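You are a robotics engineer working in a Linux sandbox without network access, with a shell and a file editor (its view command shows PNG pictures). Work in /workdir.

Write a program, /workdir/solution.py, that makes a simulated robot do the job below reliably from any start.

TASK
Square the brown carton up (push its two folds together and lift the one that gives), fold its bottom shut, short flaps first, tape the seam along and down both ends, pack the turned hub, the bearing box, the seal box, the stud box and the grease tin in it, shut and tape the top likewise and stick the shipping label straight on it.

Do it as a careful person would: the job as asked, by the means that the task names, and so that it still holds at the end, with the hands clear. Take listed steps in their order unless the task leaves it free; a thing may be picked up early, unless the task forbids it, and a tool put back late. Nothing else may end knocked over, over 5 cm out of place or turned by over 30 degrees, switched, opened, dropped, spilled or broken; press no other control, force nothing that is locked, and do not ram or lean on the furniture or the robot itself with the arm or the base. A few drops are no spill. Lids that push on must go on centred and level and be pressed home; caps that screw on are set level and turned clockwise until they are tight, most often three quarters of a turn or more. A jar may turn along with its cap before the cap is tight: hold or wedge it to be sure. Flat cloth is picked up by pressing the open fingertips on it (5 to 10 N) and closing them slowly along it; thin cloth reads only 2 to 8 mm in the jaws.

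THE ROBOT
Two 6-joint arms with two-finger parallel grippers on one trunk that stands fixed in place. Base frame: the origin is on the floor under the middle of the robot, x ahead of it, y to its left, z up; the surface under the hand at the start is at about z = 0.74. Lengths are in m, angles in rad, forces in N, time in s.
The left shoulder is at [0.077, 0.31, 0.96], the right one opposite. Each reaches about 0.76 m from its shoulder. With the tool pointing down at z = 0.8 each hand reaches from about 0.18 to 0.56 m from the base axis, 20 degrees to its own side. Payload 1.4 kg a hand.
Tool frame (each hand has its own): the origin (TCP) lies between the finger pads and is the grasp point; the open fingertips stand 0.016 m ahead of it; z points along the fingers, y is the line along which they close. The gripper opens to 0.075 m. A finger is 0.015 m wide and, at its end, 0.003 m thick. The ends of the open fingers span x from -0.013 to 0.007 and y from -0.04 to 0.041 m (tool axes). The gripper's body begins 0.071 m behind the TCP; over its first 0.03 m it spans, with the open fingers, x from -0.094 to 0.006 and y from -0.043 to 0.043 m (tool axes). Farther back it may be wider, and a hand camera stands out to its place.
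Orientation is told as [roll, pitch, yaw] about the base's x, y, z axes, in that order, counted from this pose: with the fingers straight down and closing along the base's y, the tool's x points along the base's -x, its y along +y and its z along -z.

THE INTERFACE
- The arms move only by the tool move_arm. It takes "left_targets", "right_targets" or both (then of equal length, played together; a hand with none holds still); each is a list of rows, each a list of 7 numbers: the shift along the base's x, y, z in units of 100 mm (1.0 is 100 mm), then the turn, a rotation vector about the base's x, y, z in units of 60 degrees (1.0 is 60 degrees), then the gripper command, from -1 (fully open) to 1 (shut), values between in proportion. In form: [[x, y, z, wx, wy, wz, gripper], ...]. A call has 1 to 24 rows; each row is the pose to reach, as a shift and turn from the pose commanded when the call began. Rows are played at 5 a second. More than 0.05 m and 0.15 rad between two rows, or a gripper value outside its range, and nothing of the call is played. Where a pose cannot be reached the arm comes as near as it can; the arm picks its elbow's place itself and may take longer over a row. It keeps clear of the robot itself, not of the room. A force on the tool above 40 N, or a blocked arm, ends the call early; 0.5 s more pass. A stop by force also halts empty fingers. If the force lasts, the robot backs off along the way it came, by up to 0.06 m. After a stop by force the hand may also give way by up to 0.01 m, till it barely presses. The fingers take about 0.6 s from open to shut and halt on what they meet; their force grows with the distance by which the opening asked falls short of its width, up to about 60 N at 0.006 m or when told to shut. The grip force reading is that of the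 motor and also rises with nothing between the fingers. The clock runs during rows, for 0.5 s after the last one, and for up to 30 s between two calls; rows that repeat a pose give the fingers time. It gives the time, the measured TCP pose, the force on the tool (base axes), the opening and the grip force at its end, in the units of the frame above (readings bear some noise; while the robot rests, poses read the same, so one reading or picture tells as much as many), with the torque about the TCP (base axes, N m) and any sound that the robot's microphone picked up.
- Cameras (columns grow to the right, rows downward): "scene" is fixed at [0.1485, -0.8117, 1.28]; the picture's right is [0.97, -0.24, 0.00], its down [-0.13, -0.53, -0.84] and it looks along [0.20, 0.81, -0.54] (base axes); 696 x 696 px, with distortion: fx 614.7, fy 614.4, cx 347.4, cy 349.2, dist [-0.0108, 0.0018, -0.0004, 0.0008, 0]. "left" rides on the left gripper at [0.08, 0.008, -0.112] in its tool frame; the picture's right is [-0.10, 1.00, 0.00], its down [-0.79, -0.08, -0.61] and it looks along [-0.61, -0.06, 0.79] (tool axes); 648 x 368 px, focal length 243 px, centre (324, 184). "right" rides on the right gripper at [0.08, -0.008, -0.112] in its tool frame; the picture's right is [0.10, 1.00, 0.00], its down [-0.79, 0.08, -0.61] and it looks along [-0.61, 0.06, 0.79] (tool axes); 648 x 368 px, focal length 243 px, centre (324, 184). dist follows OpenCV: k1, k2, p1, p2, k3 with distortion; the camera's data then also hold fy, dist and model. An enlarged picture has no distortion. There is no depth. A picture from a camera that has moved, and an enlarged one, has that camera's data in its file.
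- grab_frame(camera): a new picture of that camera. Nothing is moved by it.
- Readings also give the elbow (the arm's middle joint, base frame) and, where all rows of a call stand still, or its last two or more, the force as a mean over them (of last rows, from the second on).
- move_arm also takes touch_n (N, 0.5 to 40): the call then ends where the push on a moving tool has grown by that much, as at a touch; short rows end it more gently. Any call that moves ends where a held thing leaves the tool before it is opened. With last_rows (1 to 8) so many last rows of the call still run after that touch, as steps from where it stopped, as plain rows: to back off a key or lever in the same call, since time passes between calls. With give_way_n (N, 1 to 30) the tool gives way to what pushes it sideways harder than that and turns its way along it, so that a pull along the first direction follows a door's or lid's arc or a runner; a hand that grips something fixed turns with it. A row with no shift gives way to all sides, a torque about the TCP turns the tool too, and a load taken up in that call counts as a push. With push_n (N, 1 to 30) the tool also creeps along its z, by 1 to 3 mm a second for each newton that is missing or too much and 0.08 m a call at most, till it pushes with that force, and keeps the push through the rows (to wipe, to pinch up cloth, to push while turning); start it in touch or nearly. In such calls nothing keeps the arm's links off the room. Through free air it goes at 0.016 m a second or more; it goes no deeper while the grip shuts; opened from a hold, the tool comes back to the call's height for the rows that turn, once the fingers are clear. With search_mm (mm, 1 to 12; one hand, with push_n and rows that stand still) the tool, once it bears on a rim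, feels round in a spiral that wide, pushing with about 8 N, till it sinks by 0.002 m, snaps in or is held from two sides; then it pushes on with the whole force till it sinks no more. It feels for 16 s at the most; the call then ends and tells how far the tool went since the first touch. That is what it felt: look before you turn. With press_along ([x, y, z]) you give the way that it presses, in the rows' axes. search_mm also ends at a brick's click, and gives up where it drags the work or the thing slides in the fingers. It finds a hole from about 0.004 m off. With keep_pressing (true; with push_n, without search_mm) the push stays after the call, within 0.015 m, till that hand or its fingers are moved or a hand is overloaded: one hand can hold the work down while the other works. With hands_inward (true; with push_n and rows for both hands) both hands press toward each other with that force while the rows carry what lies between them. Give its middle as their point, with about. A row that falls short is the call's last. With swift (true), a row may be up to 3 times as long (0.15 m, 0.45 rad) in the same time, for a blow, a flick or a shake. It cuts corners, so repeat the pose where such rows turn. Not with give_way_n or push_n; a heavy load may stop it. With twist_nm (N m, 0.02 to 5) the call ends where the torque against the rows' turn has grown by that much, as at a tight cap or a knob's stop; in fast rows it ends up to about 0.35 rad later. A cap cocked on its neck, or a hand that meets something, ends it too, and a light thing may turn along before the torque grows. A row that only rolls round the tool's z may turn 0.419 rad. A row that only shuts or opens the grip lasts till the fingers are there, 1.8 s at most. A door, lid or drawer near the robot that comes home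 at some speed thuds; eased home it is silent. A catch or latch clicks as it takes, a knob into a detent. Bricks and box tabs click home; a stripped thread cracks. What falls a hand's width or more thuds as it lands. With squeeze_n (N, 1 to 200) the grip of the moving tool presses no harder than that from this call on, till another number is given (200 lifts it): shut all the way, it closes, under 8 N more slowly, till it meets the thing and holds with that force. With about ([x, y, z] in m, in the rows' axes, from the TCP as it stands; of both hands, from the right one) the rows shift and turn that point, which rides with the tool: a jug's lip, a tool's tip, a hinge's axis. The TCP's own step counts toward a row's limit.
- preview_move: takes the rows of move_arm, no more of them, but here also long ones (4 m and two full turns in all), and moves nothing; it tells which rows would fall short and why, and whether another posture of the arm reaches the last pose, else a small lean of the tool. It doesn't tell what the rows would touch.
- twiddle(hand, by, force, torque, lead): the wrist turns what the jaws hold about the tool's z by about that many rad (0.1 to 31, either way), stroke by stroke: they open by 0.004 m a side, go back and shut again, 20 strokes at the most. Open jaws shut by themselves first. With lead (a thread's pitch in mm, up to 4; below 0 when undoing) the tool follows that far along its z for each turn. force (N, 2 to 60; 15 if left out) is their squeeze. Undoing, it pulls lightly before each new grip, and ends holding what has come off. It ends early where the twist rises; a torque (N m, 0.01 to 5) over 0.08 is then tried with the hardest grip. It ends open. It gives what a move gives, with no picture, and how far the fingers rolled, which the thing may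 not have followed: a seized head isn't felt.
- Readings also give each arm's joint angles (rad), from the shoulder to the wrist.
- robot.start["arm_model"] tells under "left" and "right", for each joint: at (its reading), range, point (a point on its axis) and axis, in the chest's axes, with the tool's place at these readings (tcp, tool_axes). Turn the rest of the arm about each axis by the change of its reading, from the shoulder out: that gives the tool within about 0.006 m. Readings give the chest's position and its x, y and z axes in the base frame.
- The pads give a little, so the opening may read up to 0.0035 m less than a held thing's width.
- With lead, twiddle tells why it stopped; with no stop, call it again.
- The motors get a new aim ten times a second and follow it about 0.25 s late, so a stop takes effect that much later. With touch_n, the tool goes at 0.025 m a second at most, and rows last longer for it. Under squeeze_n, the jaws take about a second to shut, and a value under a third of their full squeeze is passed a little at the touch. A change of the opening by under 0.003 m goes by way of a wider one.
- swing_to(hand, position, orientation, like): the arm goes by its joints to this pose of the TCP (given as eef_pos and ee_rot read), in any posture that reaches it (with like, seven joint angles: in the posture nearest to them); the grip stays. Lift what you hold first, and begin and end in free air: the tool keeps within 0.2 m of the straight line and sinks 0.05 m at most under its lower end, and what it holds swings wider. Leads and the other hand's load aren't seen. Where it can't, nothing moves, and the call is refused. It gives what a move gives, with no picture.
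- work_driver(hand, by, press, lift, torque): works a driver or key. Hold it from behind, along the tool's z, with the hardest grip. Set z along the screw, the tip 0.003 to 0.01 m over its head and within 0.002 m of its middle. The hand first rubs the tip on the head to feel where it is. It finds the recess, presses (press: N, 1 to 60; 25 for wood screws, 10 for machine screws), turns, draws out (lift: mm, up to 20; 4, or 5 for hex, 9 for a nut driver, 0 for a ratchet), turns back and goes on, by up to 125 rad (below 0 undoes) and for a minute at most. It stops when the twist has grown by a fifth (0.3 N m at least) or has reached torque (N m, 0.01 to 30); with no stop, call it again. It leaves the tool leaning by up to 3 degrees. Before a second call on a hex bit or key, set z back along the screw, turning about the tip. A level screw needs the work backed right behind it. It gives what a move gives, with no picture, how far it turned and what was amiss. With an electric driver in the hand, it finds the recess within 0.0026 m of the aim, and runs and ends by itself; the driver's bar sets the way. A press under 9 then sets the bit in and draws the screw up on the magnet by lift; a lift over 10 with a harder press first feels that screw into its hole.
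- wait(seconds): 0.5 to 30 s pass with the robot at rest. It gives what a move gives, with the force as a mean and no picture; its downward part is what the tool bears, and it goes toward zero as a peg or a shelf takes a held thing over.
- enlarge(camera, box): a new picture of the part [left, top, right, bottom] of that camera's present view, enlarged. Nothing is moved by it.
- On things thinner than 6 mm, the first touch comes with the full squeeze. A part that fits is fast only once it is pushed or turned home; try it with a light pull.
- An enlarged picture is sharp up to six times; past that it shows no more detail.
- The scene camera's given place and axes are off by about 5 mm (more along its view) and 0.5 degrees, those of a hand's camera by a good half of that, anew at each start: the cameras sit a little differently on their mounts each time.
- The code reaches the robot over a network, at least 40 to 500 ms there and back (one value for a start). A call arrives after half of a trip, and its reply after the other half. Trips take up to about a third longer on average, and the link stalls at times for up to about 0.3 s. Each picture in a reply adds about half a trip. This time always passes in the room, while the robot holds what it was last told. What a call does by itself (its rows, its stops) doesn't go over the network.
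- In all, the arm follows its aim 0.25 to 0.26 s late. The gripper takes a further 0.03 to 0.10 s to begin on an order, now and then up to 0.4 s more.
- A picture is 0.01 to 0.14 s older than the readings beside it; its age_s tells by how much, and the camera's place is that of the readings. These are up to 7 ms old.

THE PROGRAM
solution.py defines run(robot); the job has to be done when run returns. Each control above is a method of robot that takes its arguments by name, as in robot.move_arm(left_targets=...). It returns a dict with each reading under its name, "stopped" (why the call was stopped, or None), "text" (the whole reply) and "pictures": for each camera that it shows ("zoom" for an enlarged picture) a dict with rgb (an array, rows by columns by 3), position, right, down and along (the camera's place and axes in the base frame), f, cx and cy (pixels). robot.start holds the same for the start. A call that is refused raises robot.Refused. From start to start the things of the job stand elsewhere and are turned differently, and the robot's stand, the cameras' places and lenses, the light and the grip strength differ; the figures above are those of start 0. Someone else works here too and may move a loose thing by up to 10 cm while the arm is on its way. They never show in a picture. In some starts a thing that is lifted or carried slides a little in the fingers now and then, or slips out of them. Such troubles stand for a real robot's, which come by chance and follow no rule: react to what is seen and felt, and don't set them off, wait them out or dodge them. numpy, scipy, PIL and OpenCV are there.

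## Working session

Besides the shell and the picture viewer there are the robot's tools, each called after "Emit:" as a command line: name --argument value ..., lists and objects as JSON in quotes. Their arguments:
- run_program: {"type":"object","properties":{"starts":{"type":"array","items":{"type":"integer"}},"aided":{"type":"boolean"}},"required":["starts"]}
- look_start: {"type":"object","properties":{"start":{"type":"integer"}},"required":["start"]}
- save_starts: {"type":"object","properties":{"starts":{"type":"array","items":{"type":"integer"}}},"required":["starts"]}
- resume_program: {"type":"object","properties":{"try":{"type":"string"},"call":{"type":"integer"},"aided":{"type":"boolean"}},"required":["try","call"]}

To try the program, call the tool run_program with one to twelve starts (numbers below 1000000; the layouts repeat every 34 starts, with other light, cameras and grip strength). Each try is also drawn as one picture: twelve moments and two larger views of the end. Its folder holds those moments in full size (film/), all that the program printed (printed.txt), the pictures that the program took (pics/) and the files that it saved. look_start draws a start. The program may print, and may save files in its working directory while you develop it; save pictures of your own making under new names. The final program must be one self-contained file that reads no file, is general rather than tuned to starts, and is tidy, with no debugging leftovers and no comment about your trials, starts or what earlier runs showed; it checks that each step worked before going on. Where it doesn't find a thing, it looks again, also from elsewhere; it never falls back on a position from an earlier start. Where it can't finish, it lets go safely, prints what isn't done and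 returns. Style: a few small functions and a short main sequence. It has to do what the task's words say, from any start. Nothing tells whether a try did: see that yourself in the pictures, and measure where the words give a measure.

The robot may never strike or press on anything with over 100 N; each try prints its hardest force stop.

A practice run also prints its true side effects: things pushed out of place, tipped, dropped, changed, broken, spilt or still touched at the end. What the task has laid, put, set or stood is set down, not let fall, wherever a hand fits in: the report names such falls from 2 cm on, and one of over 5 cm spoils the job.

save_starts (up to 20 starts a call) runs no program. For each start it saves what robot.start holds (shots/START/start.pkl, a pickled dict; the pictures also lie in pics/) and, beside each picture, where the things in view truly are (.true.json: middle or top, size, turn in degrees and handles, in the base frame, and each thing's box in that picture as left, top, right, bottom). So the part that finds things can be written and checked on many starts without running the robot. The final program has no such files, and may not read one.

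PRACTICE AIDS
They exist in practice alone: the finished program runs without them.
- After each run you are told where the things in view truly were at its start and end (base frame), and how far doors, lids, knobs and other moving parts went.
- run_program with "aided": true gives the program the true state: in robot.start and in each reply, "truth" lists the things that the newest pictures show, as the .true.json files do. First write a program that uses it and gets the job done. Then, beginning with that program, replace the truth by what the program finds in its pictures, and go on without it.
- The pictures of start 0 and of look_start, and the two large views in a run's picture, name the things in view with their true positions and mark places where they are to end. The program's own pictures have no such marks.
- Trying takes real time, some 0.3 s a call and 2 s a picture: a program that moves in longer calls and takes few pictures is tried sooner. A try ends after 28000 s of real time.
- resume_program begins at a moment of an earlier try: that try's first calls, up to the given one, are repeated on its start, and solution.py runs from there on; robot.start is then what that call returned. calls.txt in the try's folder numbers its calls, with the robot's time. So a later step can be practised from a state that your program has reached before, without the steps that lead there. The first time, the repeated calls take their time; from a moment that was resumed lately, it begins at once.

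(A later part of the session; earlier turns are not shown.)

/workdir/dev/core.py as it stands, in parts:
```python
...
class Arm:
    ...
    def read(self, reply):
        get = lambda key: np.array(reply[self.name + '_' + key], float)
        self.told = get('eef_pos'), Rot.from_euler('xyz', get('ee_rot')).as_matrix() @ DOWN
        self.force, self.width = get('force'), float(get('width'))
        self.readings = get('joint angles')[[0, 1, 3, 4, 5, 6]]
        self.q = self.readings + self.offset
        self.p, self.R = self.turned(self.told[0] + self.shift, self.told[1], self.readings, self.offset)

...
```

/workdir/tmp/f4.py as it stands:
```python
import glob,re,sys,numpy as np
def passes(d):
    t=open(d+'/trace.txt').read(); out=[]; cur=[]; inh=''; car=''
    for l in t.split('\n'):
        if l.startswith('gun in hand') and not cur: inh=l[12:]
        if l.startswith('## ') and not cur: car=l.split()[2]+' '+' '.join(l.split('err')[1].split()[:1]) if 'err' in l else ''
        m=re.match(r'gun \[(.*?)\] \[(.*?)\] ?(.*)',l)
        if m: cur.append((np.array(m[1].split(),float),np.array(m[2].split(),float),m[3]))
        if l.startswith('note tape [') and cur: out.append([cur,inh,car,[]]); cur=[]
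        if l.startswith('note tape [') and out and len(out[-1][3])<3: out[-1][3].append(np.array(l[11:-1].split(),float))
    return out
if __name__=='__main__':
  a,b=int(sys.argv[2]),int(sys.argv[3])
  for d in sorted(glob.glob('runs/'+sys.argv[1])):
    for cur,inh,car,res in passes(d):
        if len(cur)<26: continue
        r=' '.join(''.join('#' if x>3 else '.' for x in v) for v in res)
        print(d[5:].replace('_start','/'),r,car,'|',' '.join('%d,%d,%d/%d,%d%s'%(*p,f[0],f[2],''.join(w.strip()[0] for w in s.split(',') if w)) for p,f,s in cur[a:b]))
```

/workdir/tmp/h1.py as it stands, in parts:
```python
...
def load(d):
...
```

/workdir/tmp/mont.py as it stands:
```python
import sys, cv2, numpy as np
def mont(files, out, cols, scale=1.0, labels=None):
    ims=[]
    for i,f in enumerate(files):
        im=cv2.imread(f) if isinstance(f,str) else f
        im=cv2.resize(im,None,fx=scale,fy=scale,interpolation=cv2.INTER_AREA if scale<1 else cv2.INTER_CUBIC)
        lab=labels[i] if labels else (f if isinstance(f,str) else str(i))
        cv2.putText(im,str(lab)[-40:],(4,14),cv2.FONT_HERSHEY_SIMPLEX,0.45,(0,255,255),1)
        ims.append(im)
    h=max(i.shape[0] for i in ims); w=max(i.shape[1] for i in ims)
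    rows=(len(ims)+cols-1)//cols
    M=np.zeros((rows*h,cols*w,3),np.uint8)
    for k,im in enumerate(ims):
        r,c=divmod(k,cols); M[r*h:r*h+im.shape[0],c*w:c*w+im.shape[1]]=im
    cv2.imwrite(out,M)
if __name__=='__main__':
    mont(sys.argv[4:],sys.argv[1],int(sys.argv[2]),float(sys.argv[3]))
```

```bash
cd /workdir; OMP_NUM_THREADS=1 python3 tmp/f5.py '067_*' | cut -c1-200; for s in 221 230 236 210 233 235; do echo == $s; grep -E '^(note|gun (in|at))' runs/067_start$s/trace.txt | grep -v '^note [0-9]' | cut -c1-130 | head -22; done
```

```text
210 ########## ### ... half tilt 90 yaw -1 lat -0.4 dip 83 | steady tilt 89 yaw -2 lat -2.9 dip 24 | finish tilt 91 yaw -1 lat -1.1 dip 32
210 ########## ### #.. half tilt 90 yaw 1 lat -0.1 dip 83 | steady tilt 89 yaw -2 lat -1.5 dip 24 | finish tilt 91 yaw 0 lat -0.2 dip 32
210 ########## ### #.. half tilt 91 yaw 11 lat 1.0 dip 83 | steady tilt 89 yaw 0 lat -0.1 dip 24 | finish tilt 91 yaw 2 lat 1.1 dip 32
221 ########## ### ... half tilt 91 yaw 8 lat 0.5 dip 83 | steady tilt 88 yaw -1 lat -0.5 dip 23 | finish tilt 90 yaw 1 lat 0.7 dip 31
221 ########## ### ... half tilt 93 yaw 22 lat 2.6 dip 83 | steady tilt 90 yaw 2 lat 2.2 dip 23 | finish tilt 92 yaw 4 lat 3.7 dip 31
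230 ########## ..# ### half tilt 89 yaw -10 lat -0.9 dip 84 | steady tilt 88 yaw 0 lat 0.2 dip 23 | finish tilt 89 yaw -1 lat -0.8 dip 29
230 ########## ..# ### half tilt 88 yaw -25 lat -3.0 dip 84 | steady tilt 88 yaw -3 lat -2.3 dip 24 | finish tilt 86 yaw -5 lat -4.3 dip 27
230 ########## ... ### half tilt 87 yaw -22 lat -3.3 dip 82 | steady tilt 90 yaw -3 lat -3.1 dip 23 | finish tilt 89 yaw -4 lat -2.9 dip 29
230 ########## ... ### half tilt 88 yaw -24 lat -2.4 dip 84 | steady tilt 88 yaw -4 lat -3.1 dip 24 | finish tilt 86 yaw -8 lat -6.8 dip 26
233 ########## ### ### half tilt 91 yaw 4 lat 0.5 dip 84 | steady tilt 90 yaw 0 lat -0.7 dip 24 | finish tilt 91 yaw -1 lat -0.5 dip 32
234 ########## ### ### half tilt 89 yaw -11 lat -1.7 dip 83 | steady tilt 89 yaw -2 lat -2.1 dip 22 | finish tilt 90 yaw -1 lat -1.1 dip 31
234 ########## ### ### half tilt 89 yaw -9 lat -1.3 dip 83 | steady tilt 89 yaw -1 lat -1.2 dip 23 | finish tilt 90 yaw 1 lat 1.4 dip 30
235 ########## ### ### half tilt 90 yaw 3 lat -0.0 dip 82 | steady tilt 89 yaw 0 lat 0.4 dip 23 | finish tilt 91 yaw 1 lat 0.6 dip 30
235 ########## ### ..# half tilt 92 yaw 15 lat 2.3 dip 81 | steady tilt 90 yaw 2 lat 1.9 dip 22 | finish tilt 92 yaw 5 lat 3.7 dip 32
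235 ########## ### ..# half tilt 92 yaw 16 lat 2.1 dip 83 | steady tilt 90 yaw 2 lat 2.1 dip 23 | finish tilt 92 yaw 5 lat 4.7 dip 32
235 ########## ### ..# half tilt 93 yaw 21 lat 3.2 dip 82 | steady tilt 91 yaw 3 lat 2.8 dip 23 | finish tilt 93 yaw 5 lat 4.9 dip 31
235 ########## ### ..# half tilt 91 yaw 6 lat 0.8 dip 83 | steady tilt 91 yaw 3 lat 3.1 dip 22 | finish tilt 93 yaw 6 lat 5.2 dip 31
235 ########## .## ### half tilt 93 yaw 21 lat 2.9 dip 82 | steady tilt 90 yaw 2 lat 2.1 dip 23 | finish tilt 92 yaw 4 lat 2.8 dip 31
236 ########## ### ... half tilt 92 yaw 20 lat 2.3 dip 83 | steady tilt 90 yaw 1 lat 1.2 dip 22 | finish tilt 91 yaw 3 lat 2.4 dip 30
236 ########## ### ... half tilt 93 yaw 19 lat 2.0 dip 82 | steady tilt 90 yaw 1 lat 1.4 dip 22 | finish tilt 92 yaw 2 lat 2.1 dip 31
236 ########## ### ... half tilt 91 yaw 12 lat 1.1 dip 84 | steady tilt 89 yaw 1 lat 0.7 dip 22 | finish tilt 91 yaw 2 lat 2.2 dip 31
236 ########## ### ... half tilt 92 yaw 18 lat 1.5 dip 83 | steady tilt 90 yaw 1 lat 1.5 dip 22 | finish tilt 92 yaw 3 lat 2.1 dip 30
236 ########## ### ... half tilt 91 yaw 11 lat 1.1 dip 84 | steady tilt 89 yaw 1 lat 0.8 dip 22 | finish tilt 91 yaw 3 lat 1.8 dip 31
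237 ########## ### ### half tilt 89 yaw -13 lat -1.8 dip 83 | steady tilt 89 yaw -1 lat -1.6 dip 24 | finish tilt 90 yaw -1 lat -0.9 dip 32
237 ########## ### ### half tilt 90 yaw 1 lat -0.1 dip 83 | steady tilt 90 yaw 0 lat 0.1 dip 24 | finish tilt 90 yaw 1 lat 0.5 dip 32
== 221
gun in hand 0.412 T0.4
gun in hand 0.418 T0.5
gun at q0.52 [ 3.177  2.032 14.39 ] [ 0.082 -0.261 -0.196] err [-6.  1.  8.]
gun in hand 0.415 T0.6
note tape [21 20 19 19 19 18 18 19 18 20]
note tape [15 14 14]
note tape [0 0 0]
gun in hand 0.436 T0.8
gun in hand 0.444 T0.9
gun at q0.46 [-1.419  3.314 15.094] [ 0.088 -1.897 -0.315] err [-5.  2.  5.]
gun in hand 0.433 T0.8
note tape [21 19 19 18 19 18 18 18 17 21]
note tape [13 13 13]
note tape [0 0 0]
gun in hand 0.434 T0.3
note tape the seam the long flaps do not go down
gun in hand 0.437 T0.8
gun in hand 0.436 T0.2
gun in hand 0.440 T-0.1
gun at q0.50 [ 0.119  1.47  16.527] [ 0.162 -1.812 -0.384] err [-6.  2.  6.]
note tape the seam left hand out of reach, approached as far as the arm can
gun in hand 0.436 T0.6
== 230
gun in hand 0.444 T0.3
gun in hand 0.444 T1.3
gun at q0.41 [ 5.708  0.867 15.34 ] [0.359 0.606 0.239] err [3. 1. 3.]
gun in hand 0.399 T2.5
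note tape [18 18 19 19 20 20 20 21 22 22]
note tape [0 2 4]
note tape [23 23 22]
gun in hand 0.410 T0.8
gun in hand 0.418 T0.8
gun at q0.47 [ 6.578  1.943 11.233] [0.303 2.344 0.479] err [4. 2. 3.]
gun in hand 0.418 T0.7
note tape [20 20 21 21 21 20 21 22 23 23]
note tape [0 3 4]
note tape [23 22 21]
gun in hand 0.425 T-0.1
note tape the seam stopped in row 8 (right hand): the held thing left the tool; the commanded pose is now the measured one
note tape [19 20 20 20 21 21 21 22 22 23]
note tape [0 1 3]
note tape [22 21 22]
gun in hand 0.430 T-0.1
gun in hand 0.430 T1.1
gun at q0.34 [ 7.541 -1.771 13.374] [ 0.038  3.549 -0.096] err [ 4. -2.  0.]
== 236
gun in hand 0.416 T0.4
gun in hand 0.428 T0.5
gun at q0.50 [ 4.461  6.011 13.892] [-0.082 -2.482  0.118] err [-4.  7.  5.]
gun in hand 0.427 T0.5
note tape [22 23 22 22 21 22 22 22 22 23]
note tape [15 15 16]
note tape [0 0 0]
gun in hand 0.404 T0.2
gun in hand 0.416 T0.2
gun at q0.45 [ 4.337  6.509 11.839] [ 0.048 -2.318  0.078] err [-4.  7.  6.]
gun in hand 0.412 T0.1
note tape [23 23 22 22 21 22 22 22 23 23]
note tape [15 14 15]
note tape [0 0 0]
gun in hand 0.408 T0.4
gun in hand 0.415 T0.4
gun at q0.45 [ 1.514  6.409 10.903] [-0.007 -1.971  0.113] err [-5.  7.  7.]
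gun in hand 0.415 T-0.1
note tape [22 22 21 22 22 22 22 21 22 24]
note tape [14 14 15]
note tape [0 0 0]
gun in hand 0.406 T0.7
== 210
note move the stud box aside stopped in row 2 (left hand): the held thing left the tool; the commanded pose is now the measured on
note move the turned hub aside the turned hub is not in the hand
note move the turned hub aside the turned hub has been moved
note move the bearing box aside stopped in row 3 (left hand): the held thing left the tool; the commanded pose is now the measured
note turn the carton over stopped in row 10 (left hand): the arm was blocked (hand on something outside); the commanded pose is no
gun in hand 0.414 T0.2
gun in hand 0.424 T0.5
gun at q0.57 [ 5.29  1.49 24.39] [0.138 1.183 0.091] err [-5.  4. 14.]
gun in hand 0.388 T2.0
note tape [22 23 22 21 22 22 22 23 23 23]
note tape [16 17 17]
note tape [0 0 0]
gun in hand 0.412 T0.3
note tape the seam the long flaps do not go down
gun in hand 0.428 T0.2
gun in hand 0.410 T-0.1
gun in hand 0.417 T0.2
gun at q0.58 [ 3.26   1.611 21.675] [0.098 0.514 0.062] err [-6.  4. 14.]
gun in hand 0.417 T0.2
note tape [22 21 22 22 22 22 22 23 23 23]
note tape [15 17 18]
note tape [19  0  1]
== 233
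note fold the long flaps right hand out of reach, approached as far as the arm can
gun in hand 0.422 T0.5
gun in hand 0.433 T-0.2
gun at q0.47 [6.82  4.963 7.645] [-0.024 -0.767  0.039] err [-3.  6. -4.]
gun in hand 0.439 T-0.2
note tape [23 22 22 22 22 21 22 22 22 22]
note tape [16 16 16]
note tape [21 21 17]
note move the carton left hand out of reach, approached as far as the arm can
gun in hand 0.430 T-0.1
gun in hand 0.444 T0.2
gun at q0.42 [6.273 4.838 6.848] [ 0.    -0.039  0.063] err [-2.  6. -3.]
gun in hand 0.451 T0.3
gun in hand 0.418 T0.4
gun in hand 0.446 T0.1
gun at q0.39 [6.802 4.61  5.924] [ 0.014 -0.448  0.09 ] err [-1.  5. -5.]
gun in hand 0.443 T0.2
gun in hand 0.428 T0.3
gun in hand 0.449 T0.2
gun at q0.43 [ 2.94   4.574 10.613] [-0.033 -1.081  0.152] err [-5.  6.  2.]
note tape the seam left hand out of reach, approached as far as the arm can
gun in hand 0.439 T0.6
== 235
gun in hand 0.415 T0.2
gun in hand 0.428 T-0.1
gun at q0.41 [ 5.366  1.22  10.275] [ 0.146 -1.216  0.196] err [-3.  3.  6.]
gun in hand 0.422 T0.0
note tape [21 21 21 20 20 20 20 21 20 21]
note tape [16 16 15]
note tape [23 21 21]
gun in hand 0.410 T0.1
gun in hand 0.417 T-0.3
gun at q0.50 [ 2.66   1.65  10.929] [ 0.046 -2.532 -0.264] err [-5.  2. 10.]
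gun in hand 0.418 T-0.6
note tape [21 21 21 21 21 21 21 21 21 21]
note tape [17 17 18]
note tape [ 0  0 18]
gun in hand 0.412 T0.3
gun in hand 0.419 T-0.1
gun at q0.49 [ 4.153  1.843 11.172] [-0.039 -2.722 -0.318] err [-4.  2.  9.]
gun in hand 0.421 T0.2
note tape [21 21 21 22 22 21 21 21 20 22]
note tape [18 18 19]
note tape [ 0  0 20]
gun in hand 0.403 T0.9
```

```bash
cd /workdir; cat tmp/f4.py | head -30; cat > tmp/f23.py <<'E'
import pickle,glob,re,sys,numpy as np
sys.path.insert(0,'tmp')
from scipy.spatial.transform import Rotation as Rot
def records(d):
    out=[]; f=open(d+'/views.pkl','rb')
    while True:
        try: out.append(pickle.load(f))
        except EOFError: return out
def roller(T,cart):
    g=T.get('red tape gun'); c=T.get('brown carton')
    if not g or not c: return None
    y=np.radians(c['yaw']); a=np.array([np.cos(y),np.sin(y),0]); a*=np.sign(a[0]); n=np.cross([0,0,1],a); Z=np.array([0,0,1.])
    e1=np.array(g['centre'])-g['handles'][0]; e1/=np.linalg.norm(e1)
    ez=-n+np.cos(np.radians(g['tilt']))*Z
    ez=ez-e1*(e1@ez); ez/=np.linalg.norm(ez)
    ex=Rot.from_rotvec(-np.radians(10.2)*ez).apply(e1); ey=np.cross(ez,ex)
    p=np.array(g['centre'])+.1415*ex-.0505*ey
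    mid=np.array(c['centre'])+.0775*n*(-1 if c['centre'][2]<.8 else 1); mid[2]=.9085 if c['centre'][2]>.8 else .835
    return ((p-mid)@np.c_[a,n,Z]*1000).round().astype(int), round(float(np.degrees(np.arcsin(e1@n))),1)
if __name__=='__main__':
  for d in sorted(sum((glob.glob('runs/'+p) for p in sys.argv[1:]),[])):
    R=records(d); lines=open(d+'/trace.txt').read().split('\n'); out=''; last=None; k=0; ptr=0
    for l in lines:
        if l.startswith('gun at'): 
            if out: print(out)
            out=d[-3:]+' '+l.split('err')[-1].replace('.','').replace('  ',' ')
        if l.startswith('gun ['): last=np.array(re.findall(r'-?\d+',l.split(']')[0]),int)
        m=re.match(r'shot (\d+) (half|steady|finish)',l)
        if m:
            for j in range(ptr,len(R)):
                if R[j][0].startswith(m[1]) and R[j][0].endswith('zoom') and R[j][3] and R[j][-1].get('red tape gun') and abs(R[j][-1]['red tape gun']['tilt']-90)<15 and R[j][-1]['red tape gun']['centre'][2]>.8:
                    r=roller(R[j][-1],R[j][-2])
                    if r and (len(R[j][0].split('_')[0])==3 or np.abs(r[0]-last).max()<25): out+=' | %s %s%+.1f'%(m[2][0],str(r[0]).replace(' ',',').replace(',,',',').replace(',,',',').replace('[,','['),r[1]); ptr=j+1; break
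        m=re.match(r'note tape \[(.*)\]',l)
        if m and out: out+=' '+''.join('#' if int(x)>3 else '.' for x in m[1].split())[-3:]
    if out: print(out)
E
OMP_NUM_THREADS=1 python3 tmp/f23.py '06[457]_*' | cut -c1-150
```

```text
import glob,re,sys,numpy as np
def passes(d):
    t=open(d+'/trace.txt').read(); out=[]; cur=[]; inh=''; car=''
    for l in t.split('\n'):
        if l.startswith('gun in hand') and not cur: inh=l[12:]
        if l.startswith('## ') and not cur: car=l.split()[2]+' '+' '.join(l.split('err')[1].split()[:1]) if 'err' in l else ''
        m=re.match(r'gun \[(.*?)\] \[(.*?)\] ?(.*)',l)
        if m: cur.append((np.array(m[1].split(),float),np.array(m[2].split(),float),m[3]))
        if l.startswith('note tape [') and cur: out.append([cur,inh,car,[]]); cur=[]
        if l.startswith('note tape [') and out and len(out[-1][3])<3: out[-1][3].append(np.array(l[11:-1].split(),float))
    return out
if __name__=='__main__':
  a,b=int(sys.argv[2]),int(sys.argv[3])
  for d in sorted(glob.glob('runs/'+sys.argv[1])):
    for cur,inh,car,res in passes(d):
        if len(cur)<26: continue
        r=' '.join(''.join('#' if x>3 else '.' for x in v) for v in res)
        print(d[5:].replace('_start','/'),r,car,'|',' '.join('%d,%d,%d/%d,%d%s'%(*p,f[0],f[2],''.join(w.strip()[0] for w in s.split(',') if w)) for p,f,s in cur[a:b]))
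 | h [4,13,13]+3.2 | s [-123,24,15]+5.3 | f [-116,24,-47]+5.1 .## ### ... | h [3,11,12]+3.7 | s [-127,23,12]+5.0 | f [-117,24,-51]+5.6 .## ### ... | h
 | h [7,13,13]+5.5 | s [-124,22,11]+7.1 | f [-118,23,-47]+8.3 ### ### ... | h [6,13,13]+5.9 | s [-127,21,7]+6.8 | f [-118,30,-45]+8.5 ### ### ... | h 
 | h [5,3,12]+1.3 | s [-123,11,18]+3.2 | f [-117,14,-44]+3.4 ### ### ### | h [6,7,11]+2.1 | s [-124,11,19]+4.8 | f [-121,11,-45]+6.2 ### ### ###
 | h [3,-5,11]-1.4 | s [-125,4,12]-1.4 | f [-117,7,-51]-0.4 ### ### ###
 | h [5,9,12]+2.4 | s [-121,15,7]+3.4 | f [-116,31,-49]+2.5 ### ### ... | h [4,12,12]+4.4 | s [-141,23,4]+4.9 | f [-117,30,-58]+3.4 | h [2,10,13]+4.3 
 | h [4,8,12]+3.6 | s [-124,15,11]+5.1 | f [-119,16,-51]+6.3 ### ### #.. | h [6,9,12]+3.6 | s [-124,18,11]+5.1 | f [-117,19,-49]+5.8 ### ### #.. | h [
 | h [10,10,12]+3.0 | s [-119,14,18]+4.3 | f [-118,13,-45]+6.2 ### ### ###
 | h [-2,10,12]+2.4 | s [-134,16,3]+4.0 | f [-117,23,-52]+3.4 ### ### ###
204  [-1 -0 -4] | h [6,-7,12]-0.6 | s [-123,4,14]+1.8 | f [-117,12,-48]+1.8
204  [-2 -4 -1] ### ### ###
204  [ 7 -2 -11] | h [6,-22,12]-7.1 | s [-137,19,21]-15.3
204  [-2 -4 -1]
211  [-2 6 3] | h [6,6,13]+2.2 | s [-123,18,15]+3.5 | f [-117,22,-46]+4.6
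211  [ 7 -8 9] ### ### #..
211  [-3 5 5] | h [5,9,12]+2.0 | s [-123,14,14]+3.7 | f [-119,20,-45]+5.2 ### ### #..
212  [21 -1 97] | s [-111,121,11]+16.2 | f [-66,120,-62]+11.0
212  [-20 -4 55]
212  [-24 -5 49]
212  [-26 -5 43]
212  [-25 -5 42]
212  [-25 -5 42]
212  [-26 -5 41]
229  [-8 -8 0]
229  [1 5 0] | h [3,-3,11]+0.3 | s [-124,4,14]+0.7 | f [-117,6,-44]+1.1
229  [-8 -6 1] ### ### ###
229  [2 6 0] | h [4,-1,11]+0.1 | s [-122,2,18]+1.2 | f [-118,5,-43]+2.6
229  [-8 -6 1] ### ### ###
210  [-5 4 14] | h [6,8,12]-0.4 | s [-123,11,6]-2.9 | f [-116,18,-52]-1.1 ### ### ...
210  [-6 4 14] | h [6,8,12]-0.1 | s [-124,16,6]-1.5 | f [-117,19,-54]-0.2 ### ### #..
210  [-6 5 14] | h [4,11,12]+1.0 | s [-124,15,8]-0.1 | f [-117,19,-51]+1.1 ### ### #..
210  [-5 6 12] | h [5,11,12]+0.4
210  [-3 6 11] | h [1,11,12]+1.6
221  [-6 1 8] | h [10,9,12]+0.5 | s [-118,11,5]-0.5 | f [-116,18,-52]+0.7 ### ### ...
221  [-5 2 5] | h [9,13,12]+2.6 | s [-122,20,10]+2.2 | f [-118,24,-52]+3.7 ### ### ...
221  [-6 2 6] | h [9,11,12]+2.0
221  [-5 2 7] | h [8,13,12]+1.5
230  [3 1 3] | h [0,-2,12]-0.9 | s [-130,3,5]+0.2 | f [-117,7,-52]-0.8 ### ..# ###
230  [4 2 3] | h [-3,-8,12]-3.0 | s [-143,3,4]-2.3 | f [-116,5,-53]-4.3 ### ..# ### ### ... ###
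230  [ 4 -2 0] | h [3,-11,12]-3.3 | s [-134,-5,11]-3.1 | f [-117,3,-49]-2.9 ### ... ###
230  [4 2 3] | h [0,-6,11]-2.4 | s [-147,8,10]-3.1 | f [-118,9,-54]-6.8 ### ... ###
230  [3 1 2] | h [-2,-1,12]-1.2
233  [-3 6 -4] | h [2,0,12]+0.5 | s [-129,6,6]-0.7 | f [-116,9,-55]-0.5 ### ### ###
233  [-2 6 -3] | h [0,3,11]+0.0 | s [-129,7,8]-1.2 | f [-119,11,-51]-0.3
233  [-1 5 -5] | h [-2,0,11]-0.1 | s [-131,4,8]-0.7 | f [-119,6,-53]-1.0
233  [-5 6 2] | h [-1,6,11]+0.6
233  [-1 6 -3] | h [1,1,11]+0.6 | s [-128,7,6]+0.3 | f [-118,11,-52]+1.6
233  [-1 6 -5] | h [1,2,11]+1.0 | s [-131,7,10]+0.7 | f [-118,9,-51]+0.8
233  [-1 5 -6] | h [1,1,11]+0.6 | s [-131,5,8]-0.5 | f [-118,6,-50]-0.5
234  [-3 3 6] | h [4,0,12]-1.7 | s [-120,11,14]-2.1 | f [-116,13,-48]-1.1 ### ### ###
234  [-1 3 2] | h [2,1,12]-1.3 | s [-120,4,13]-1.2 | f [-118,9,-45]+1.4 ### ### ###
235  [-3 3 6] | h [7,1,12]-0.0 | s [-120,10,9]+0.4 | f [-117,15,-50]+0.6 ### ### ###
235  [-5 2 10] | h [12,15,12]+2.3 | s [-117,18,11]+1.9 | f [-119,21,-48]+3.7 ### ### ..#
235  [-4 2 9] | h [9,14,11]+2.1 | s [-118,18,10]+2.1 | f [-118,21,-46]+4.7 ### ### ..#
235  [-3 4 7] | h [10,15,11]+3.2 | s [-121,20,10]+2.8 | f [-119,24,-48]+4.9 ### ### ..#
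235  [-2 3 7] | h [9,8,11]+0.8
235  [-4 2 9] | h [12,14,12]+2.9 | s [-119,21,11]+3.1 | f [-118,23,-46]+5.2 ### ### ..#
235  [-2 4 4] | h [7,10,11]+2.2 | s [-122,13,10]+2.1 | f [-119,13,-52]+2.8 ### .## ###
236  [-4 7 5] | h [4,11,12]+2.3 | s [-120,19,9]+1.2 | f [-116,24,-53]+2.4 ### ### ...
236  [-4 7 6] | h [6,11,12]+2.0 | s [-121,20,10]+1.4 | f [-118,22,-51]+2.1 ### ### ...
236  [-5 7 7] | h [5,9,12]+1.1 | s [-121,20,8]+0.7 | f [-119,21,-52]+2.2 ### ### ...
236  [-5 7 7] | h [6,9,12]+1.5 | s [-121,21,8]+1.5 | f [-116,23,-51]+2.1 ### ### ...
236  [-5 7 8] | h [5,12,12]+1.1
236  [-5 7 7] | h [5,8,12]+1.4 | s [-121,17,8]+0.8 | f [-117,19,-52]+1.8 ### ### ...
237  [-1 4 7] | h [7,-4,12]-1.8 | s [-126,1,11]-1.6 | f [-117,3,-50]-0.9 ### ### ###
237  [-2 5 5] | h [6,2,11]-0.1 | s [-126,9,14]+0.1 | f [-119,6,-52]+0.5 ### ### ###
```

```bash
cd /workdir; d=runs/067_start230; grep -n "^shot [0-9]*_" $d/trace.txt | head -3; grep -A9 -m1 "^gun at" $d/trace.txt | grep "^gun"| head -12;  grep "^gun \[" $d/trace.txt | head -8; grep -n "def taped_share" -A22 dev/look.py; n=$(grep -m1 "^shot [0-9]*_" $d/trace.txt | sed 's/shot //;s/_.*//'); ls $d/pics | grep -E "^($n|$((n-1))|$((n-2)))_.*png"; python3 tmp/mont.py tmp/o.png 3 0.8 $(ls $d/pics/* | grep -E "/($n|$((n-1))|$((n-2)))_.*png")
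```

```text
413:shot 366_right
540:shot 472_right
568:shot 501_right
gun at q0.41 [ 5.708  0.867 15.34 ] [0.359 0.606 0.239] err [3. 1. 3.]
gun [118.  -2. -53.] [ 8.  0. -4.] 
gun [117.  -5. -40.] [ 2. -2. -6.] rip
gun [118.  -1.  -8.] [ 5. -1. -6.] rip
gun [118.  -2. -53.] [ 8.  0. -4.] 
gun [117.  -5. -40.] [ 2. -2. -6.] rip
gun [118.  -1.  -8.] [ 5. -1. -6.] rip
gun [106.   1.   7.] [-2. -2. -5.] rip
gun [85.  3. 12.] [-1. -1. -6.] 
gun [91. -2.  7.] [ 1.  0. -0.] rip
gun [87. -2.  5.] [ 0. -0.  2.] rip
gun [65.  0.  6.] [2. 1. 3.] rip
143:def taped_share(views, points, normal, across):
144-    """The share of these points of the carton at which a strip is redder than the card to both sides of it."""
145-    best = np.zeros(len(points))
146-    for view in views:
147-        band = lambda offsets: points[:, None] + np.outer(offsets, across)
148-        red = lambda offsets: sample(view.tint[..., 0], view.project(band(offsets))).mean(axis=1)
149-        seen = view.sees(band((-0.04, 0, 0.04))).min(axis=1) * (unit(view.at - points[0]) @ normal > 0.15)
150-        best = np.maximum(best, seen * np.min([red(side * vec(0.005, 0.01)) - red(side * vec(0.04, 0.05)) for side in (1, -1)], axis=0))
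151-    log('note tape', (100 * best).round().astype(int))  # DEV
152-    return np.mean(best > 0.03)
364_zoom.png
365_left.png
366_right.png
```

View /workdir/tmp/o.png

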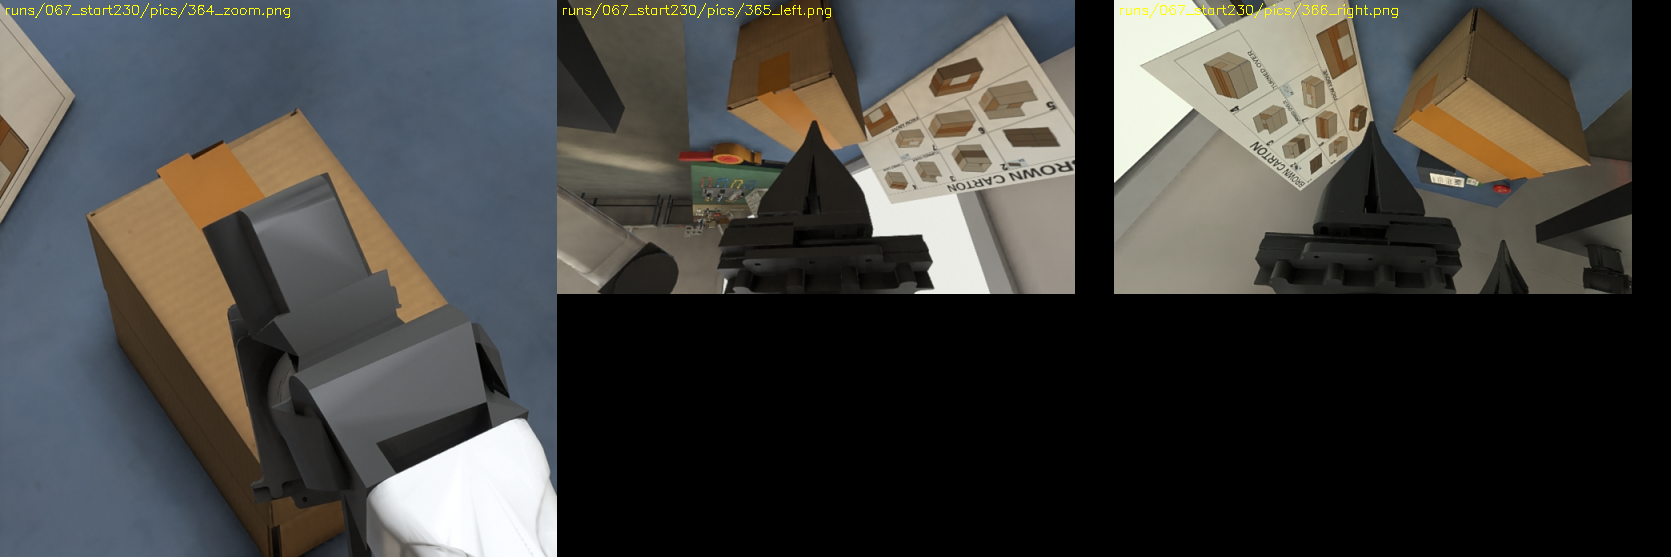

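```bash
cd /workdir; python3 tmp/f4.py '06[457]_*' 13 24 | cut -c1-230 | awk '{$5="";$6="";print}' | sed 's/##########//' | grep -vE "^064/(171|175|189)" | sed 's#/[-0-9]*,[-0-9]*##g'
```

```text
064/181  ### ###   | -90,1,9r -100,0,8r -101,11,24 -127,2,13 -130,3,0 -126,0,-13 -119,-1,-13r -117,-1,-12 -117,-1,-26r -118,1,-38 -116,4,-46
064/181  ### ###   | -91,0,5r -100,0,5r -102,10,19 -130,3,13 -130,3,0 -126,2,-12 -123,3,-14r -122,3,-13 -122,2,-27r -122,1,-37 -121,1,-49r
064/183  ### ###   | -89,1,11 -100,0,11r -102,7,20 -129,0,12 -130,2,-2 -125,0,-13 -118,0,-12r -116,0,-13 -116,0,-27r -116,1,-38 -115,0,-48
064/185  ### ...   | -91,2,15 -100,2,15r -100,-2,18 -127,-2,11 -130,1,-2 -126,0,-12 -120,-3,-15 -108,-12,-14 -109,0,-19 -109,1,-35 -108,1,-51/-8
064/185  ### ###   | -90,2,16 -108,4,10s -96,0,20 -125,0,15 -128,2,-1 -124,-1,-13 -101,-15,-7 -99,-10,-14 -99,-2,-28 -99,0,-38 -98,2,-47
064/190  ### ###   | -89,1,9r -98,0,9 -103,10,23r -129,2,12 -130,2,-1 -128,2,-12 -125,5,-13r -122,4,-13 -123,3,-27r -123,2,-36 -122,1,-46r
064/193  ### ###   | -91,3,15r -101,3,14 -102,5,21 -128,-1,9 -131,2,-1 -125,-1,-13 -110,-9,-10r -108,-6,-14r -109,-1,-26 -109,2,-37 -108,4,-47
065/204  ### ###   | -92,5,10 -99,2,10r -94,-2,21 -126,0,14 -129,1,-2 -126,-1,-13 -119,-2,-12r -117,-3,-14 -117,-1,-26r -116,0,-38 -117,2,-50
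065/211  ### #..   | -90,2,9r -100,2,8r -101,7,23 -128,1,13 -130,2,-2 -125,0,-13 -119,-1,-13r -117,0,-14 -117,1,-26 -117,1,-37 -117,2,-47
065/211  ### #..   | -91,1,10r -99,1,10r -100,7,23 -128,1,12 -130,3,-1 -125,0,-12 -121,0,-13r -119,1,-13 -119,1,-26 -119,2,-37 -118,3,-44
065/229  ### ###   | -89,0,7 -98,0,7r -103,7,18 -128,1,10 -129,3,-1 -126,1,-13 -119,0,-13r -117,0,-13 -118,0,-27r -118,1,-38 -117,0,-47r
065/229  ### ###   | -90,1,6r -99,0,6r -101,8,18 -128,2,12 -130,3,-2 -125,-1,-13 -121,1,-13r -119,0,-13 -120,0,-28r -120,0,-39 -119,3,-46r
067/210  ### ...   | -89,-1,14 -97,-2,13r -105,8,20 -129,-3,9 -130,1,-2 -125,-1,-14 -119,2,-14 -118,1,-13 -118,2,-24 -118,1,-37 -117,2,-47
067/210  ### #..   | -90,-2,14 -97,-2,14r -102,5,19 -130,1,9 -130,4,-1 -127,0,-12 -120,0,-13r -117,1,-12 -118,1,-25 -118,1,-38 -117,2,-48
067/210  ### #..   | -90,-2,14r -99,-1,14r -103,5,18 -130,0,11 -130,3,-1 -126,-1,-13 -120,0,-12 -117,0,-12 -118,2,-26 -118,2,-38 -117,3,-46
067/221  ### ...   | -91,1,12r -100,0,12r -101,4,21 -127,-3,8 -128,3,-1 -126,0,-13 -122,2,-14 -119,0,-13 -120,0,-26 -120,0,-38 -119,1,-47
067/221  ### ...   | -92,0,13r -100,1,13r -99,5,22 -128,2,15 -130,2,-2 -125,0,-12 -121,3,-14 -119,1,-14 -119,1,-26 -120,1,-37 -119,1,-46
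067/230  ..# ###   | -91,3,12r -102,4,12 -97,1,20 -127,-1,11 -129,1,-2 -125,-1,-13 -112,-5,-10r -110,-5,-15r -110,1,-26 -111,1,-39r -110,2,-48
067/230  ..# ###   | -92,2,13r -100,2,13 -100,0,15 -129,1,11 -130,2,-2 -125,-1,-13 -103,-15,-6 -101,-8,-14r -101,-2,-25 -102,1,-38r -100,3,-48
067/230  ... ###   | -90,2,8r -101,2,8 -99,3,15 -128,1,12 -128,2,-2 -126,-1,-13 -109,-10,-9 -107,-7,-16r -107,1,-27r -107,1,-37 -107,2,-48r
067/230  ... ###   | -91,3,11r -116,-13,-33 -88,10,11 -123,5,15 -128,2,1 -125,0,-13 -102,-15,-8 -93,-18,-10 -93,-6,-24 -93,-2,-38 -92,4,-50
067/233  ### ###   | -90,0,14 -99,-1,13r -103,7,20 -128,2,12 -129,1,-2 -126,-1,-12 -116,-4,-12r -114,-2,-14r -114,-1,-27 -114,0,-38r -113,3,-48/-8
067/234  ### ###   | -89,2,11r -98,1,11r -100,5,22 -128,0,13 -129,3,-2 -126,0,-12 -121,2,-14r -119,1,-15 -120,1,-26r -120,2,-38 -119,0,-47r
067/234  ### ###   | -91,2,9r -100,1,9r -99,7,21 -127,1,13 -128,0,-1 -128,1,-14 -123,3,-14r -121,1,-16 -122,2,-27r -122,2,-37 -121,0,-46r
067/235  ### ###   | -92,2,12r -100,1,12r -99,5,22 -127,1,13 -129,1,-2 -126,0,-12 -121,1,-13r -117,-1,-14 -118,-1,-26r -117,2,-39r -117,2,-47
067/235  ### ..#   | -93,2,13r -101,1,12 -99,5,22 -126,1,14 -130,2,-2 -128,2,-12 -125,3,-16 -124,2,-16 -124,1,-26 -124,0,-40 -123,2,-45
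067/235  ### ..#   | -92,3,12 -101,1,12r -99,4,22 -128,1,13 -130,1,-2 -128,1,-13 -125,7,-17 -124,2,-16 -124,2,-28 -124,1,-38 -123,-1,-44
067/235  ### ..#   | -90,2,12r -99,0,12r -100,4,22 -130,4,14 -130,2,-1 -126,1,-14 -124,2,-15 -121,-1,-15 -122,0,-27 -122,1,-38 -121,3,-46
067/235  ### ..#   | -92,2,13r -99,1,13r -99,2,22 -128,2,14 110,2,-55 111,-1,-39rsr 111,0,-13r 114,1,4 89,-1,16 90,0,14r 86,-3,12
067/235  .## ###   | -91,4,13r -101,1,13r -98,5,23 -129,2,15 -129,2,-2 -126,0,-13 -122,2,-14r -120,0,-14 -120,0,-27r -120,0,-38r -120,0,-47
067/236  ### ...   | -90,1,15r -99,0,15r -102,7,24 -128,0,12 -129,3,0 -125,0,-12 -121,-1,-14 -119,-1,-13 -119,1,-26 -119,1,-36 -119,2,-47
067/236  ### ...   | -91,-1,15r -97,0,15r -102,7,22 -128,0,13 -131,2,-1 -125,1,-13 -120,2,-15 -119,1,-14 -119,1,-27 -119,1,-36 -118,1,-45
067/236  ### ...   | -91,1,15 -98,1,15r -99,5,22 -129,3,12 -130,3,-1 -125,-1,-12 -121,1,-12 -119,0,-13 -119,0,-26 -119,0,-37 -118,2,-45
067/236  ### ...   | -91,0,16r -100,1,16r -102,5,25 -128,0,13 -130,4,0 -125,-2,-14 -120,2,-15 -119,0,-14 -119,0,-26 -119,1,-37 -118,1,-44
067/236  ### ...   | -91,0,15r -100,0,16r -102,5,23 -128,2,12 116,0,-55 115,-2,-41r 115,-3,-12r 112,2,11 83,2,18 90,-2,14r 85,-2,13
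067/237  ### ###   | -90,0,11 -98,0,11r -102,8,20 -128,1,12 -130,3,-1 -126,0,-13 -118,0,-14r -117,-1,-13 -117,0,-26r -117,0,-38r -116,1,-47
067/237  ### ###   | -88,0,12r -100,1,12r -102,5,20 -130,3,14 -130,3,-2 -125,0,-13 -120,-2,-13r -118,-2,-13 -118,3,-27r -118,2,-38r -117,1,-49/-9
```

```bash
cd /workdir; cat tmp/rv.py tmp/off.py; sed -n 1,84p dev/shapes.py; sed -n '/def find_carton/,/^def find_gun/p' dev/look.py
```

```text
exec(open('/workdir/tmp/vis.py').read())
log=lambda *a:print(*a)
def records(d):
    out=[]; f=open(d+'/views.pkl','rb')
    while True:
        try: out.append(pickle.load(f))
        except EOFError: return out
def rebuild(d,nums):
    class Rb: start=pickle.load(open(d+'/start.pkl','rb'))
    rig=Rig(Rb); views=[]
    for name,pic,holder,reply,errors,held,c,T in records(d):
        if int(name.split('_')[0]) not in nums: continue
        rig.eyes.errors=0*errors; rig.eyes.learn(errors,[]); rig.note(reply)
        for a,h in zip(rig.arms,held): a.held=h
        pic=dict(pic,rgb=cv2.imread('%s/pics/%s.png'%(d,name))[:,:,::-1].copy())
        views.append(rig.eyes.view(pic,{'left':rig.left,'right':rig.right}.get(holder)))
        carton=c and Carton(Spot(c[0],c[1]),*c[2:])
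    return rig,views,carton,T
import sys,pickle,os,json,time,glob
for f in ('core','eyes','rig','shapes','look','see')+tuple(os.environ.get('PARTS','box tape goods label plan').split()): exec(open('/workdir/dev/%s.py'%f).read())
np.set_printoptions(precision=3,suppress=True,linewidth=200)
log=check_carton=check_spot=lambda *a:None
def wrap(d,p): return (d+p/2)%p-p/2
EDGES=[.22,.22,.37,.32,.27,.32,.32,.27,.32,.22,.27,.27,.27,.22,.22,.32,.22,.32,.27,.22,.32,.22,.32,.27,.32,.32,.27,.27,.32,.32,.32,.27,.27,.27]
import re,collections
KNOWN={}
for _d in sorted(glob.glob('/workdir/runs/0[5-9]*_start*')):
    try: _m=re.findall(r'^table \[(.*)\] \[(.*)\]',open(_d+'/trace.txt').read(),re.M)
    except OSError: continue
    if _m: KNOWN[int(_d.split('start')[1])%34]=[float(x) for x in (_m[-1][0]+' '+_m[-1][1]).split()]
for _i,_v in KNOWN.items(): EDGES[_i]=_v[0]
def truth(i):
    T={}
    for c in ('scene','left','right'): T.update({v['name']:v for v in json.load(open('/workdir/shots/%d/pics/000_%s.true.json'%(i,c)))['things']})
    for d in glob.glob('/workdir/runs/047_start%d/survey.pkl'%(i+34)): T.update(pickle.load(open(d,'rb'))[2])
    return T
def layout(i):
    st=pickle.load(open('/workdir/shots/%d/start.pkl'%i,'rb'))
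    class Rb: start=st
    rig=Rig(Rb); T=truth(i); rig.goods={}; e=EDGES[i]
    if 'brown carton' in T: c=T['brown carton']; base=Spot(c['centre'],c['yaw'])
    else:
        c=T['brown carton back wall']['centre']; base=Spot((c[0],c[1]+.15),-90)
    note_carton(rig,flat_carton(base))
    g=T.get('red tape gun'); note_gun(rig,Spot(g['centre'],g['yaw']) if g else Spot((base.at[0]+.04,base.at[1]-.39),5)); rig.gun_home=rig.gun
    l=T['shipping label']; note_label(rig,Spot(l['centre'],wrap(l['yaw']+90,180)))
    for k in GOODS:
        if k in T: note_good(rig,k,Spot(T[k]['centre'],T[k]['yaw']))
    rig.low,rig.high=vec(e,-.95),vec(e+(.34 if i==0 else .38 if i==10 else .42),.35)
    if i in KNOWN: rig.high=vec(*KNOWN[i][2:])
    rig.blocks['table'] = Block(vec(rig.low[0] + 0.4, 0, TABLE - 0.1), np.eye(3), vec(0.4, 1, 0.1))
    rig.blocks['leaflet'] = Block(vec(rig.high[0] + 0.145, 0, TABLE + 0.1), turn(Y, 20), vec(0.1, 1, 0.18))
    return rig
GOODS = {'turned hub': (0.052, 0.052, 0.03), 'bearing box': (0.052, 0.052, 0.02), 'seal box': (0.052, 0.052, 0.022),
         'stud box': (0.07, 0.042, 0.028), 'grease tin': (0.05, 0.05, 0.026)}
PAINT = {'stud box': 'yellow', 'seal box': 'green', 'bearing box': 'blue', 'grease tin': 'red', 'turned hub': 'grey'}
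ROUND = ('turned hub', 'grease tin')
LONG, WIDE, HIGH, FLAP, BOARD = 0.21, 0.15, 0.092, 0.0755, 0.003
GUN_HEIGHT, LABEL_HEIGHT, LABEL_BERTH = 0.028, 0.075, 0.039
ORIGIN = Spot((0, 0), 0)


class Carton(namedtuple('Carton', 'spot standing wall flaps')):
    """Where the carton's middle is, whether it stands on an end, and the angles of its walls and flaps.

    The flaps go near, right, far, left: first those on top, or toward the robot while it lies, then the others."""

    def boards(self):
        sine, cosine = sincos(self.wall)
        long, short = LONG * X, WIDE * (cosine * X + sine * Z)
        corners = (0 * X, long, long + short, short) + 0.004 * max(cosine, 0) ** 2 * np.outer((0, 0, 1, 1), Z)
        boards = []
        for k, side in enumerate((long, short, -long, -short)):
            along, length, half = unit(side), np.linalg.norm(side), HIGH / 2 - 0.003 * (k % 2)
            inward = np.cross(along, Y)
            middle = corners[k] + (side - long - short) / 2
            boards.append(Block(middle, np.c_[along, Y, inward], vec(length / 2 + BOARD / 2, half, BOARD / 2)))
            for end, angle in ((-Y, self.flaps[k]), (Y, self.flaps[k + 4])):
                out = sincos(angle)[1] * end + sincos(angle)[0] * inward
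                boards.append(Block(middle + half * end + out * FLAP / 2, np.c_[along, out, np.cross(along, out)],
                                    vec(length / 2 - 0.002, FLAP / 2, BOARD / 2)))
        R, at = self.spot.R @ turn(X, -90 * self.standing), self.spot(0, 0, self.middle)
        return [Block(at + R @ board.at, R @ board.R, board.half) for board in boards]

    def solids(self):
        return [(cuboid(board), 'brown') for board in self.boards()]

    @property
    def middle(self):
        if not self.standing:
            return (WIDE * sincos(self.wall)[0] + BOARD) / 2
        return HIGH / 2 + (BOARD / 2 if self.flaps[4] > 45 else FLAP)

    @property
    def rim(self):
        return self.middle + HIGH / 2

    @property
    def base(self):
        """The spot of the wall on which it lies."""
        return self.spot.moved(-WIDE / 2 * sincos(self.wall)[1])

    def opened(self, wall):
        return self._replace(spot=self.base.moved(WIDE / 2 * sincos(wall)[1]), wall=wall)

    def rolled(self, spot):
        return Carton(spot, not self.standing, 90, np.roll(self.flaps, 4 * self.standing))

    def hull(self):
        corners = (np.vstack([cuboid(board) for board in self.boards()]) - self.spot.at) @ self.spot.R
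        low, high = corners.min(axis=0), corners.max(axis=0)
        return Block(self.spot(*(low + high) / 2), self.spot.R, (high - low) / 2)

    def variants(self):
        """The shapes that it may have taken."""
        if not self.standing:
            return [self.opened(wall) for wall in (2, 15, 45, 75, 110)]
        return [self.bent((1, 3), short).bent((0, 2), long)
                for short, long in ((-35, 0), (0, 0), (50, 0), (88, 0), (90, (0, 50)), (90, 50), (90, 90))]

    def bent(self, which, angle):
        flaps = self.flaps.copy()
        flaps[list(which)] = angle
        return self._replace(flaps=flaps)


def flat_carton(base):
    return Carton(base, False, 90, np.zeros(8)).opened(2.0)


def good_solids(name, spot):
    if name == 'grease tin':
        return [(drum(spot, 0.025, 0.016, 0.026), 'red')]
    if name == 'turned hub':
        return [(drum(spot, 0.0265, 0.005, 0.009), 'thing'), (drum(spot, 0.0185, 0.009, 0.03), 'thing')]
    return [(cuboid(spot.block(GOODS[name])), 'thing')]

def find_carton(views, guesses, loose):
    """The guess that fits best; if none does, the carton is sought farther afield. None if it is not seen."""
    carton, quality = max((fit_carton(views, guess, loose) for guess in guesses), key=lambda found: found[1])
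    log('carton q %.2f' % quality)  # DEV
    if quality < 0.6:
        points = np.vstack([points for points, _ in inside(carton._replace(spot=ORIGIN).solids())])[::2]
        spot = search(views, [(points, 'brown')], around(guesses[0].spot, 0.13, 0.015),
                      guesses[0].spot.heading + np.arange(-30, 31, 10))[0]
        carton, quality = max([(carton, quality)] + [fit_carton(views, guess._replace(spot=spot), loose) for guess in guesses]
                              + [fit_carton(views, guess) for guess in guesses[0].variants()],
                              key=lambda found: found[1])
        log('carton sought q %.2f' % quality)  # DEV
    return carton if quality > 0.45 else None


def fit_label(views, guess, z, droop, doubt):
    """The spot of a loose label whose near end is at a height, and the share of its outline that the views show."""
    def sheet(x):
        spot = Spot(x, x[2])
        R = spot.R @ turn(Y, x[4])
        return [(cuboid(Block(spot(-0.035, 0, x[3]) + 0.035 * R[:, 0], R, vec(0.05, 0.032, 0.0003))), 'white')]
    found = fit(views, sheet, vec(*guess.at[:2], guess.heading, z, droop), vec(0.008, 0.008, 8, 0.003, doubt), (28, 18, 10, 6, 4, 3))
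    return Spot(found.numbers, found.numbers[2]), found.quality


def taped_share(views, points, normal, across):
    """The share of these points of the carton at which a strip is redder than the card to both sides of it."""
    best = np.zeros(len(points))
    for view in views:
        band = lambda offsets: points[:, None] + np.outer(offsets, across)
        red = lambda offsets: sample(view.tint[..., 0], view.project(band(offsets))).mean(axis=1)
        seen = view.sees(band((-0.04, 0, 0.04))).min(axis=1) * (unit(view.at - points[0]) @ normal > 0.15)
        best = np.maximum(best, seen * np.min([red(side * vec(0.005, 0.01)) - red(side * vec(0.04, 0.05)) for side in (1, -1)], axis=0))
    log('note tape', (100 * best).round().astype(int))  # DEV
    return np.mean(best > 0.03)
```

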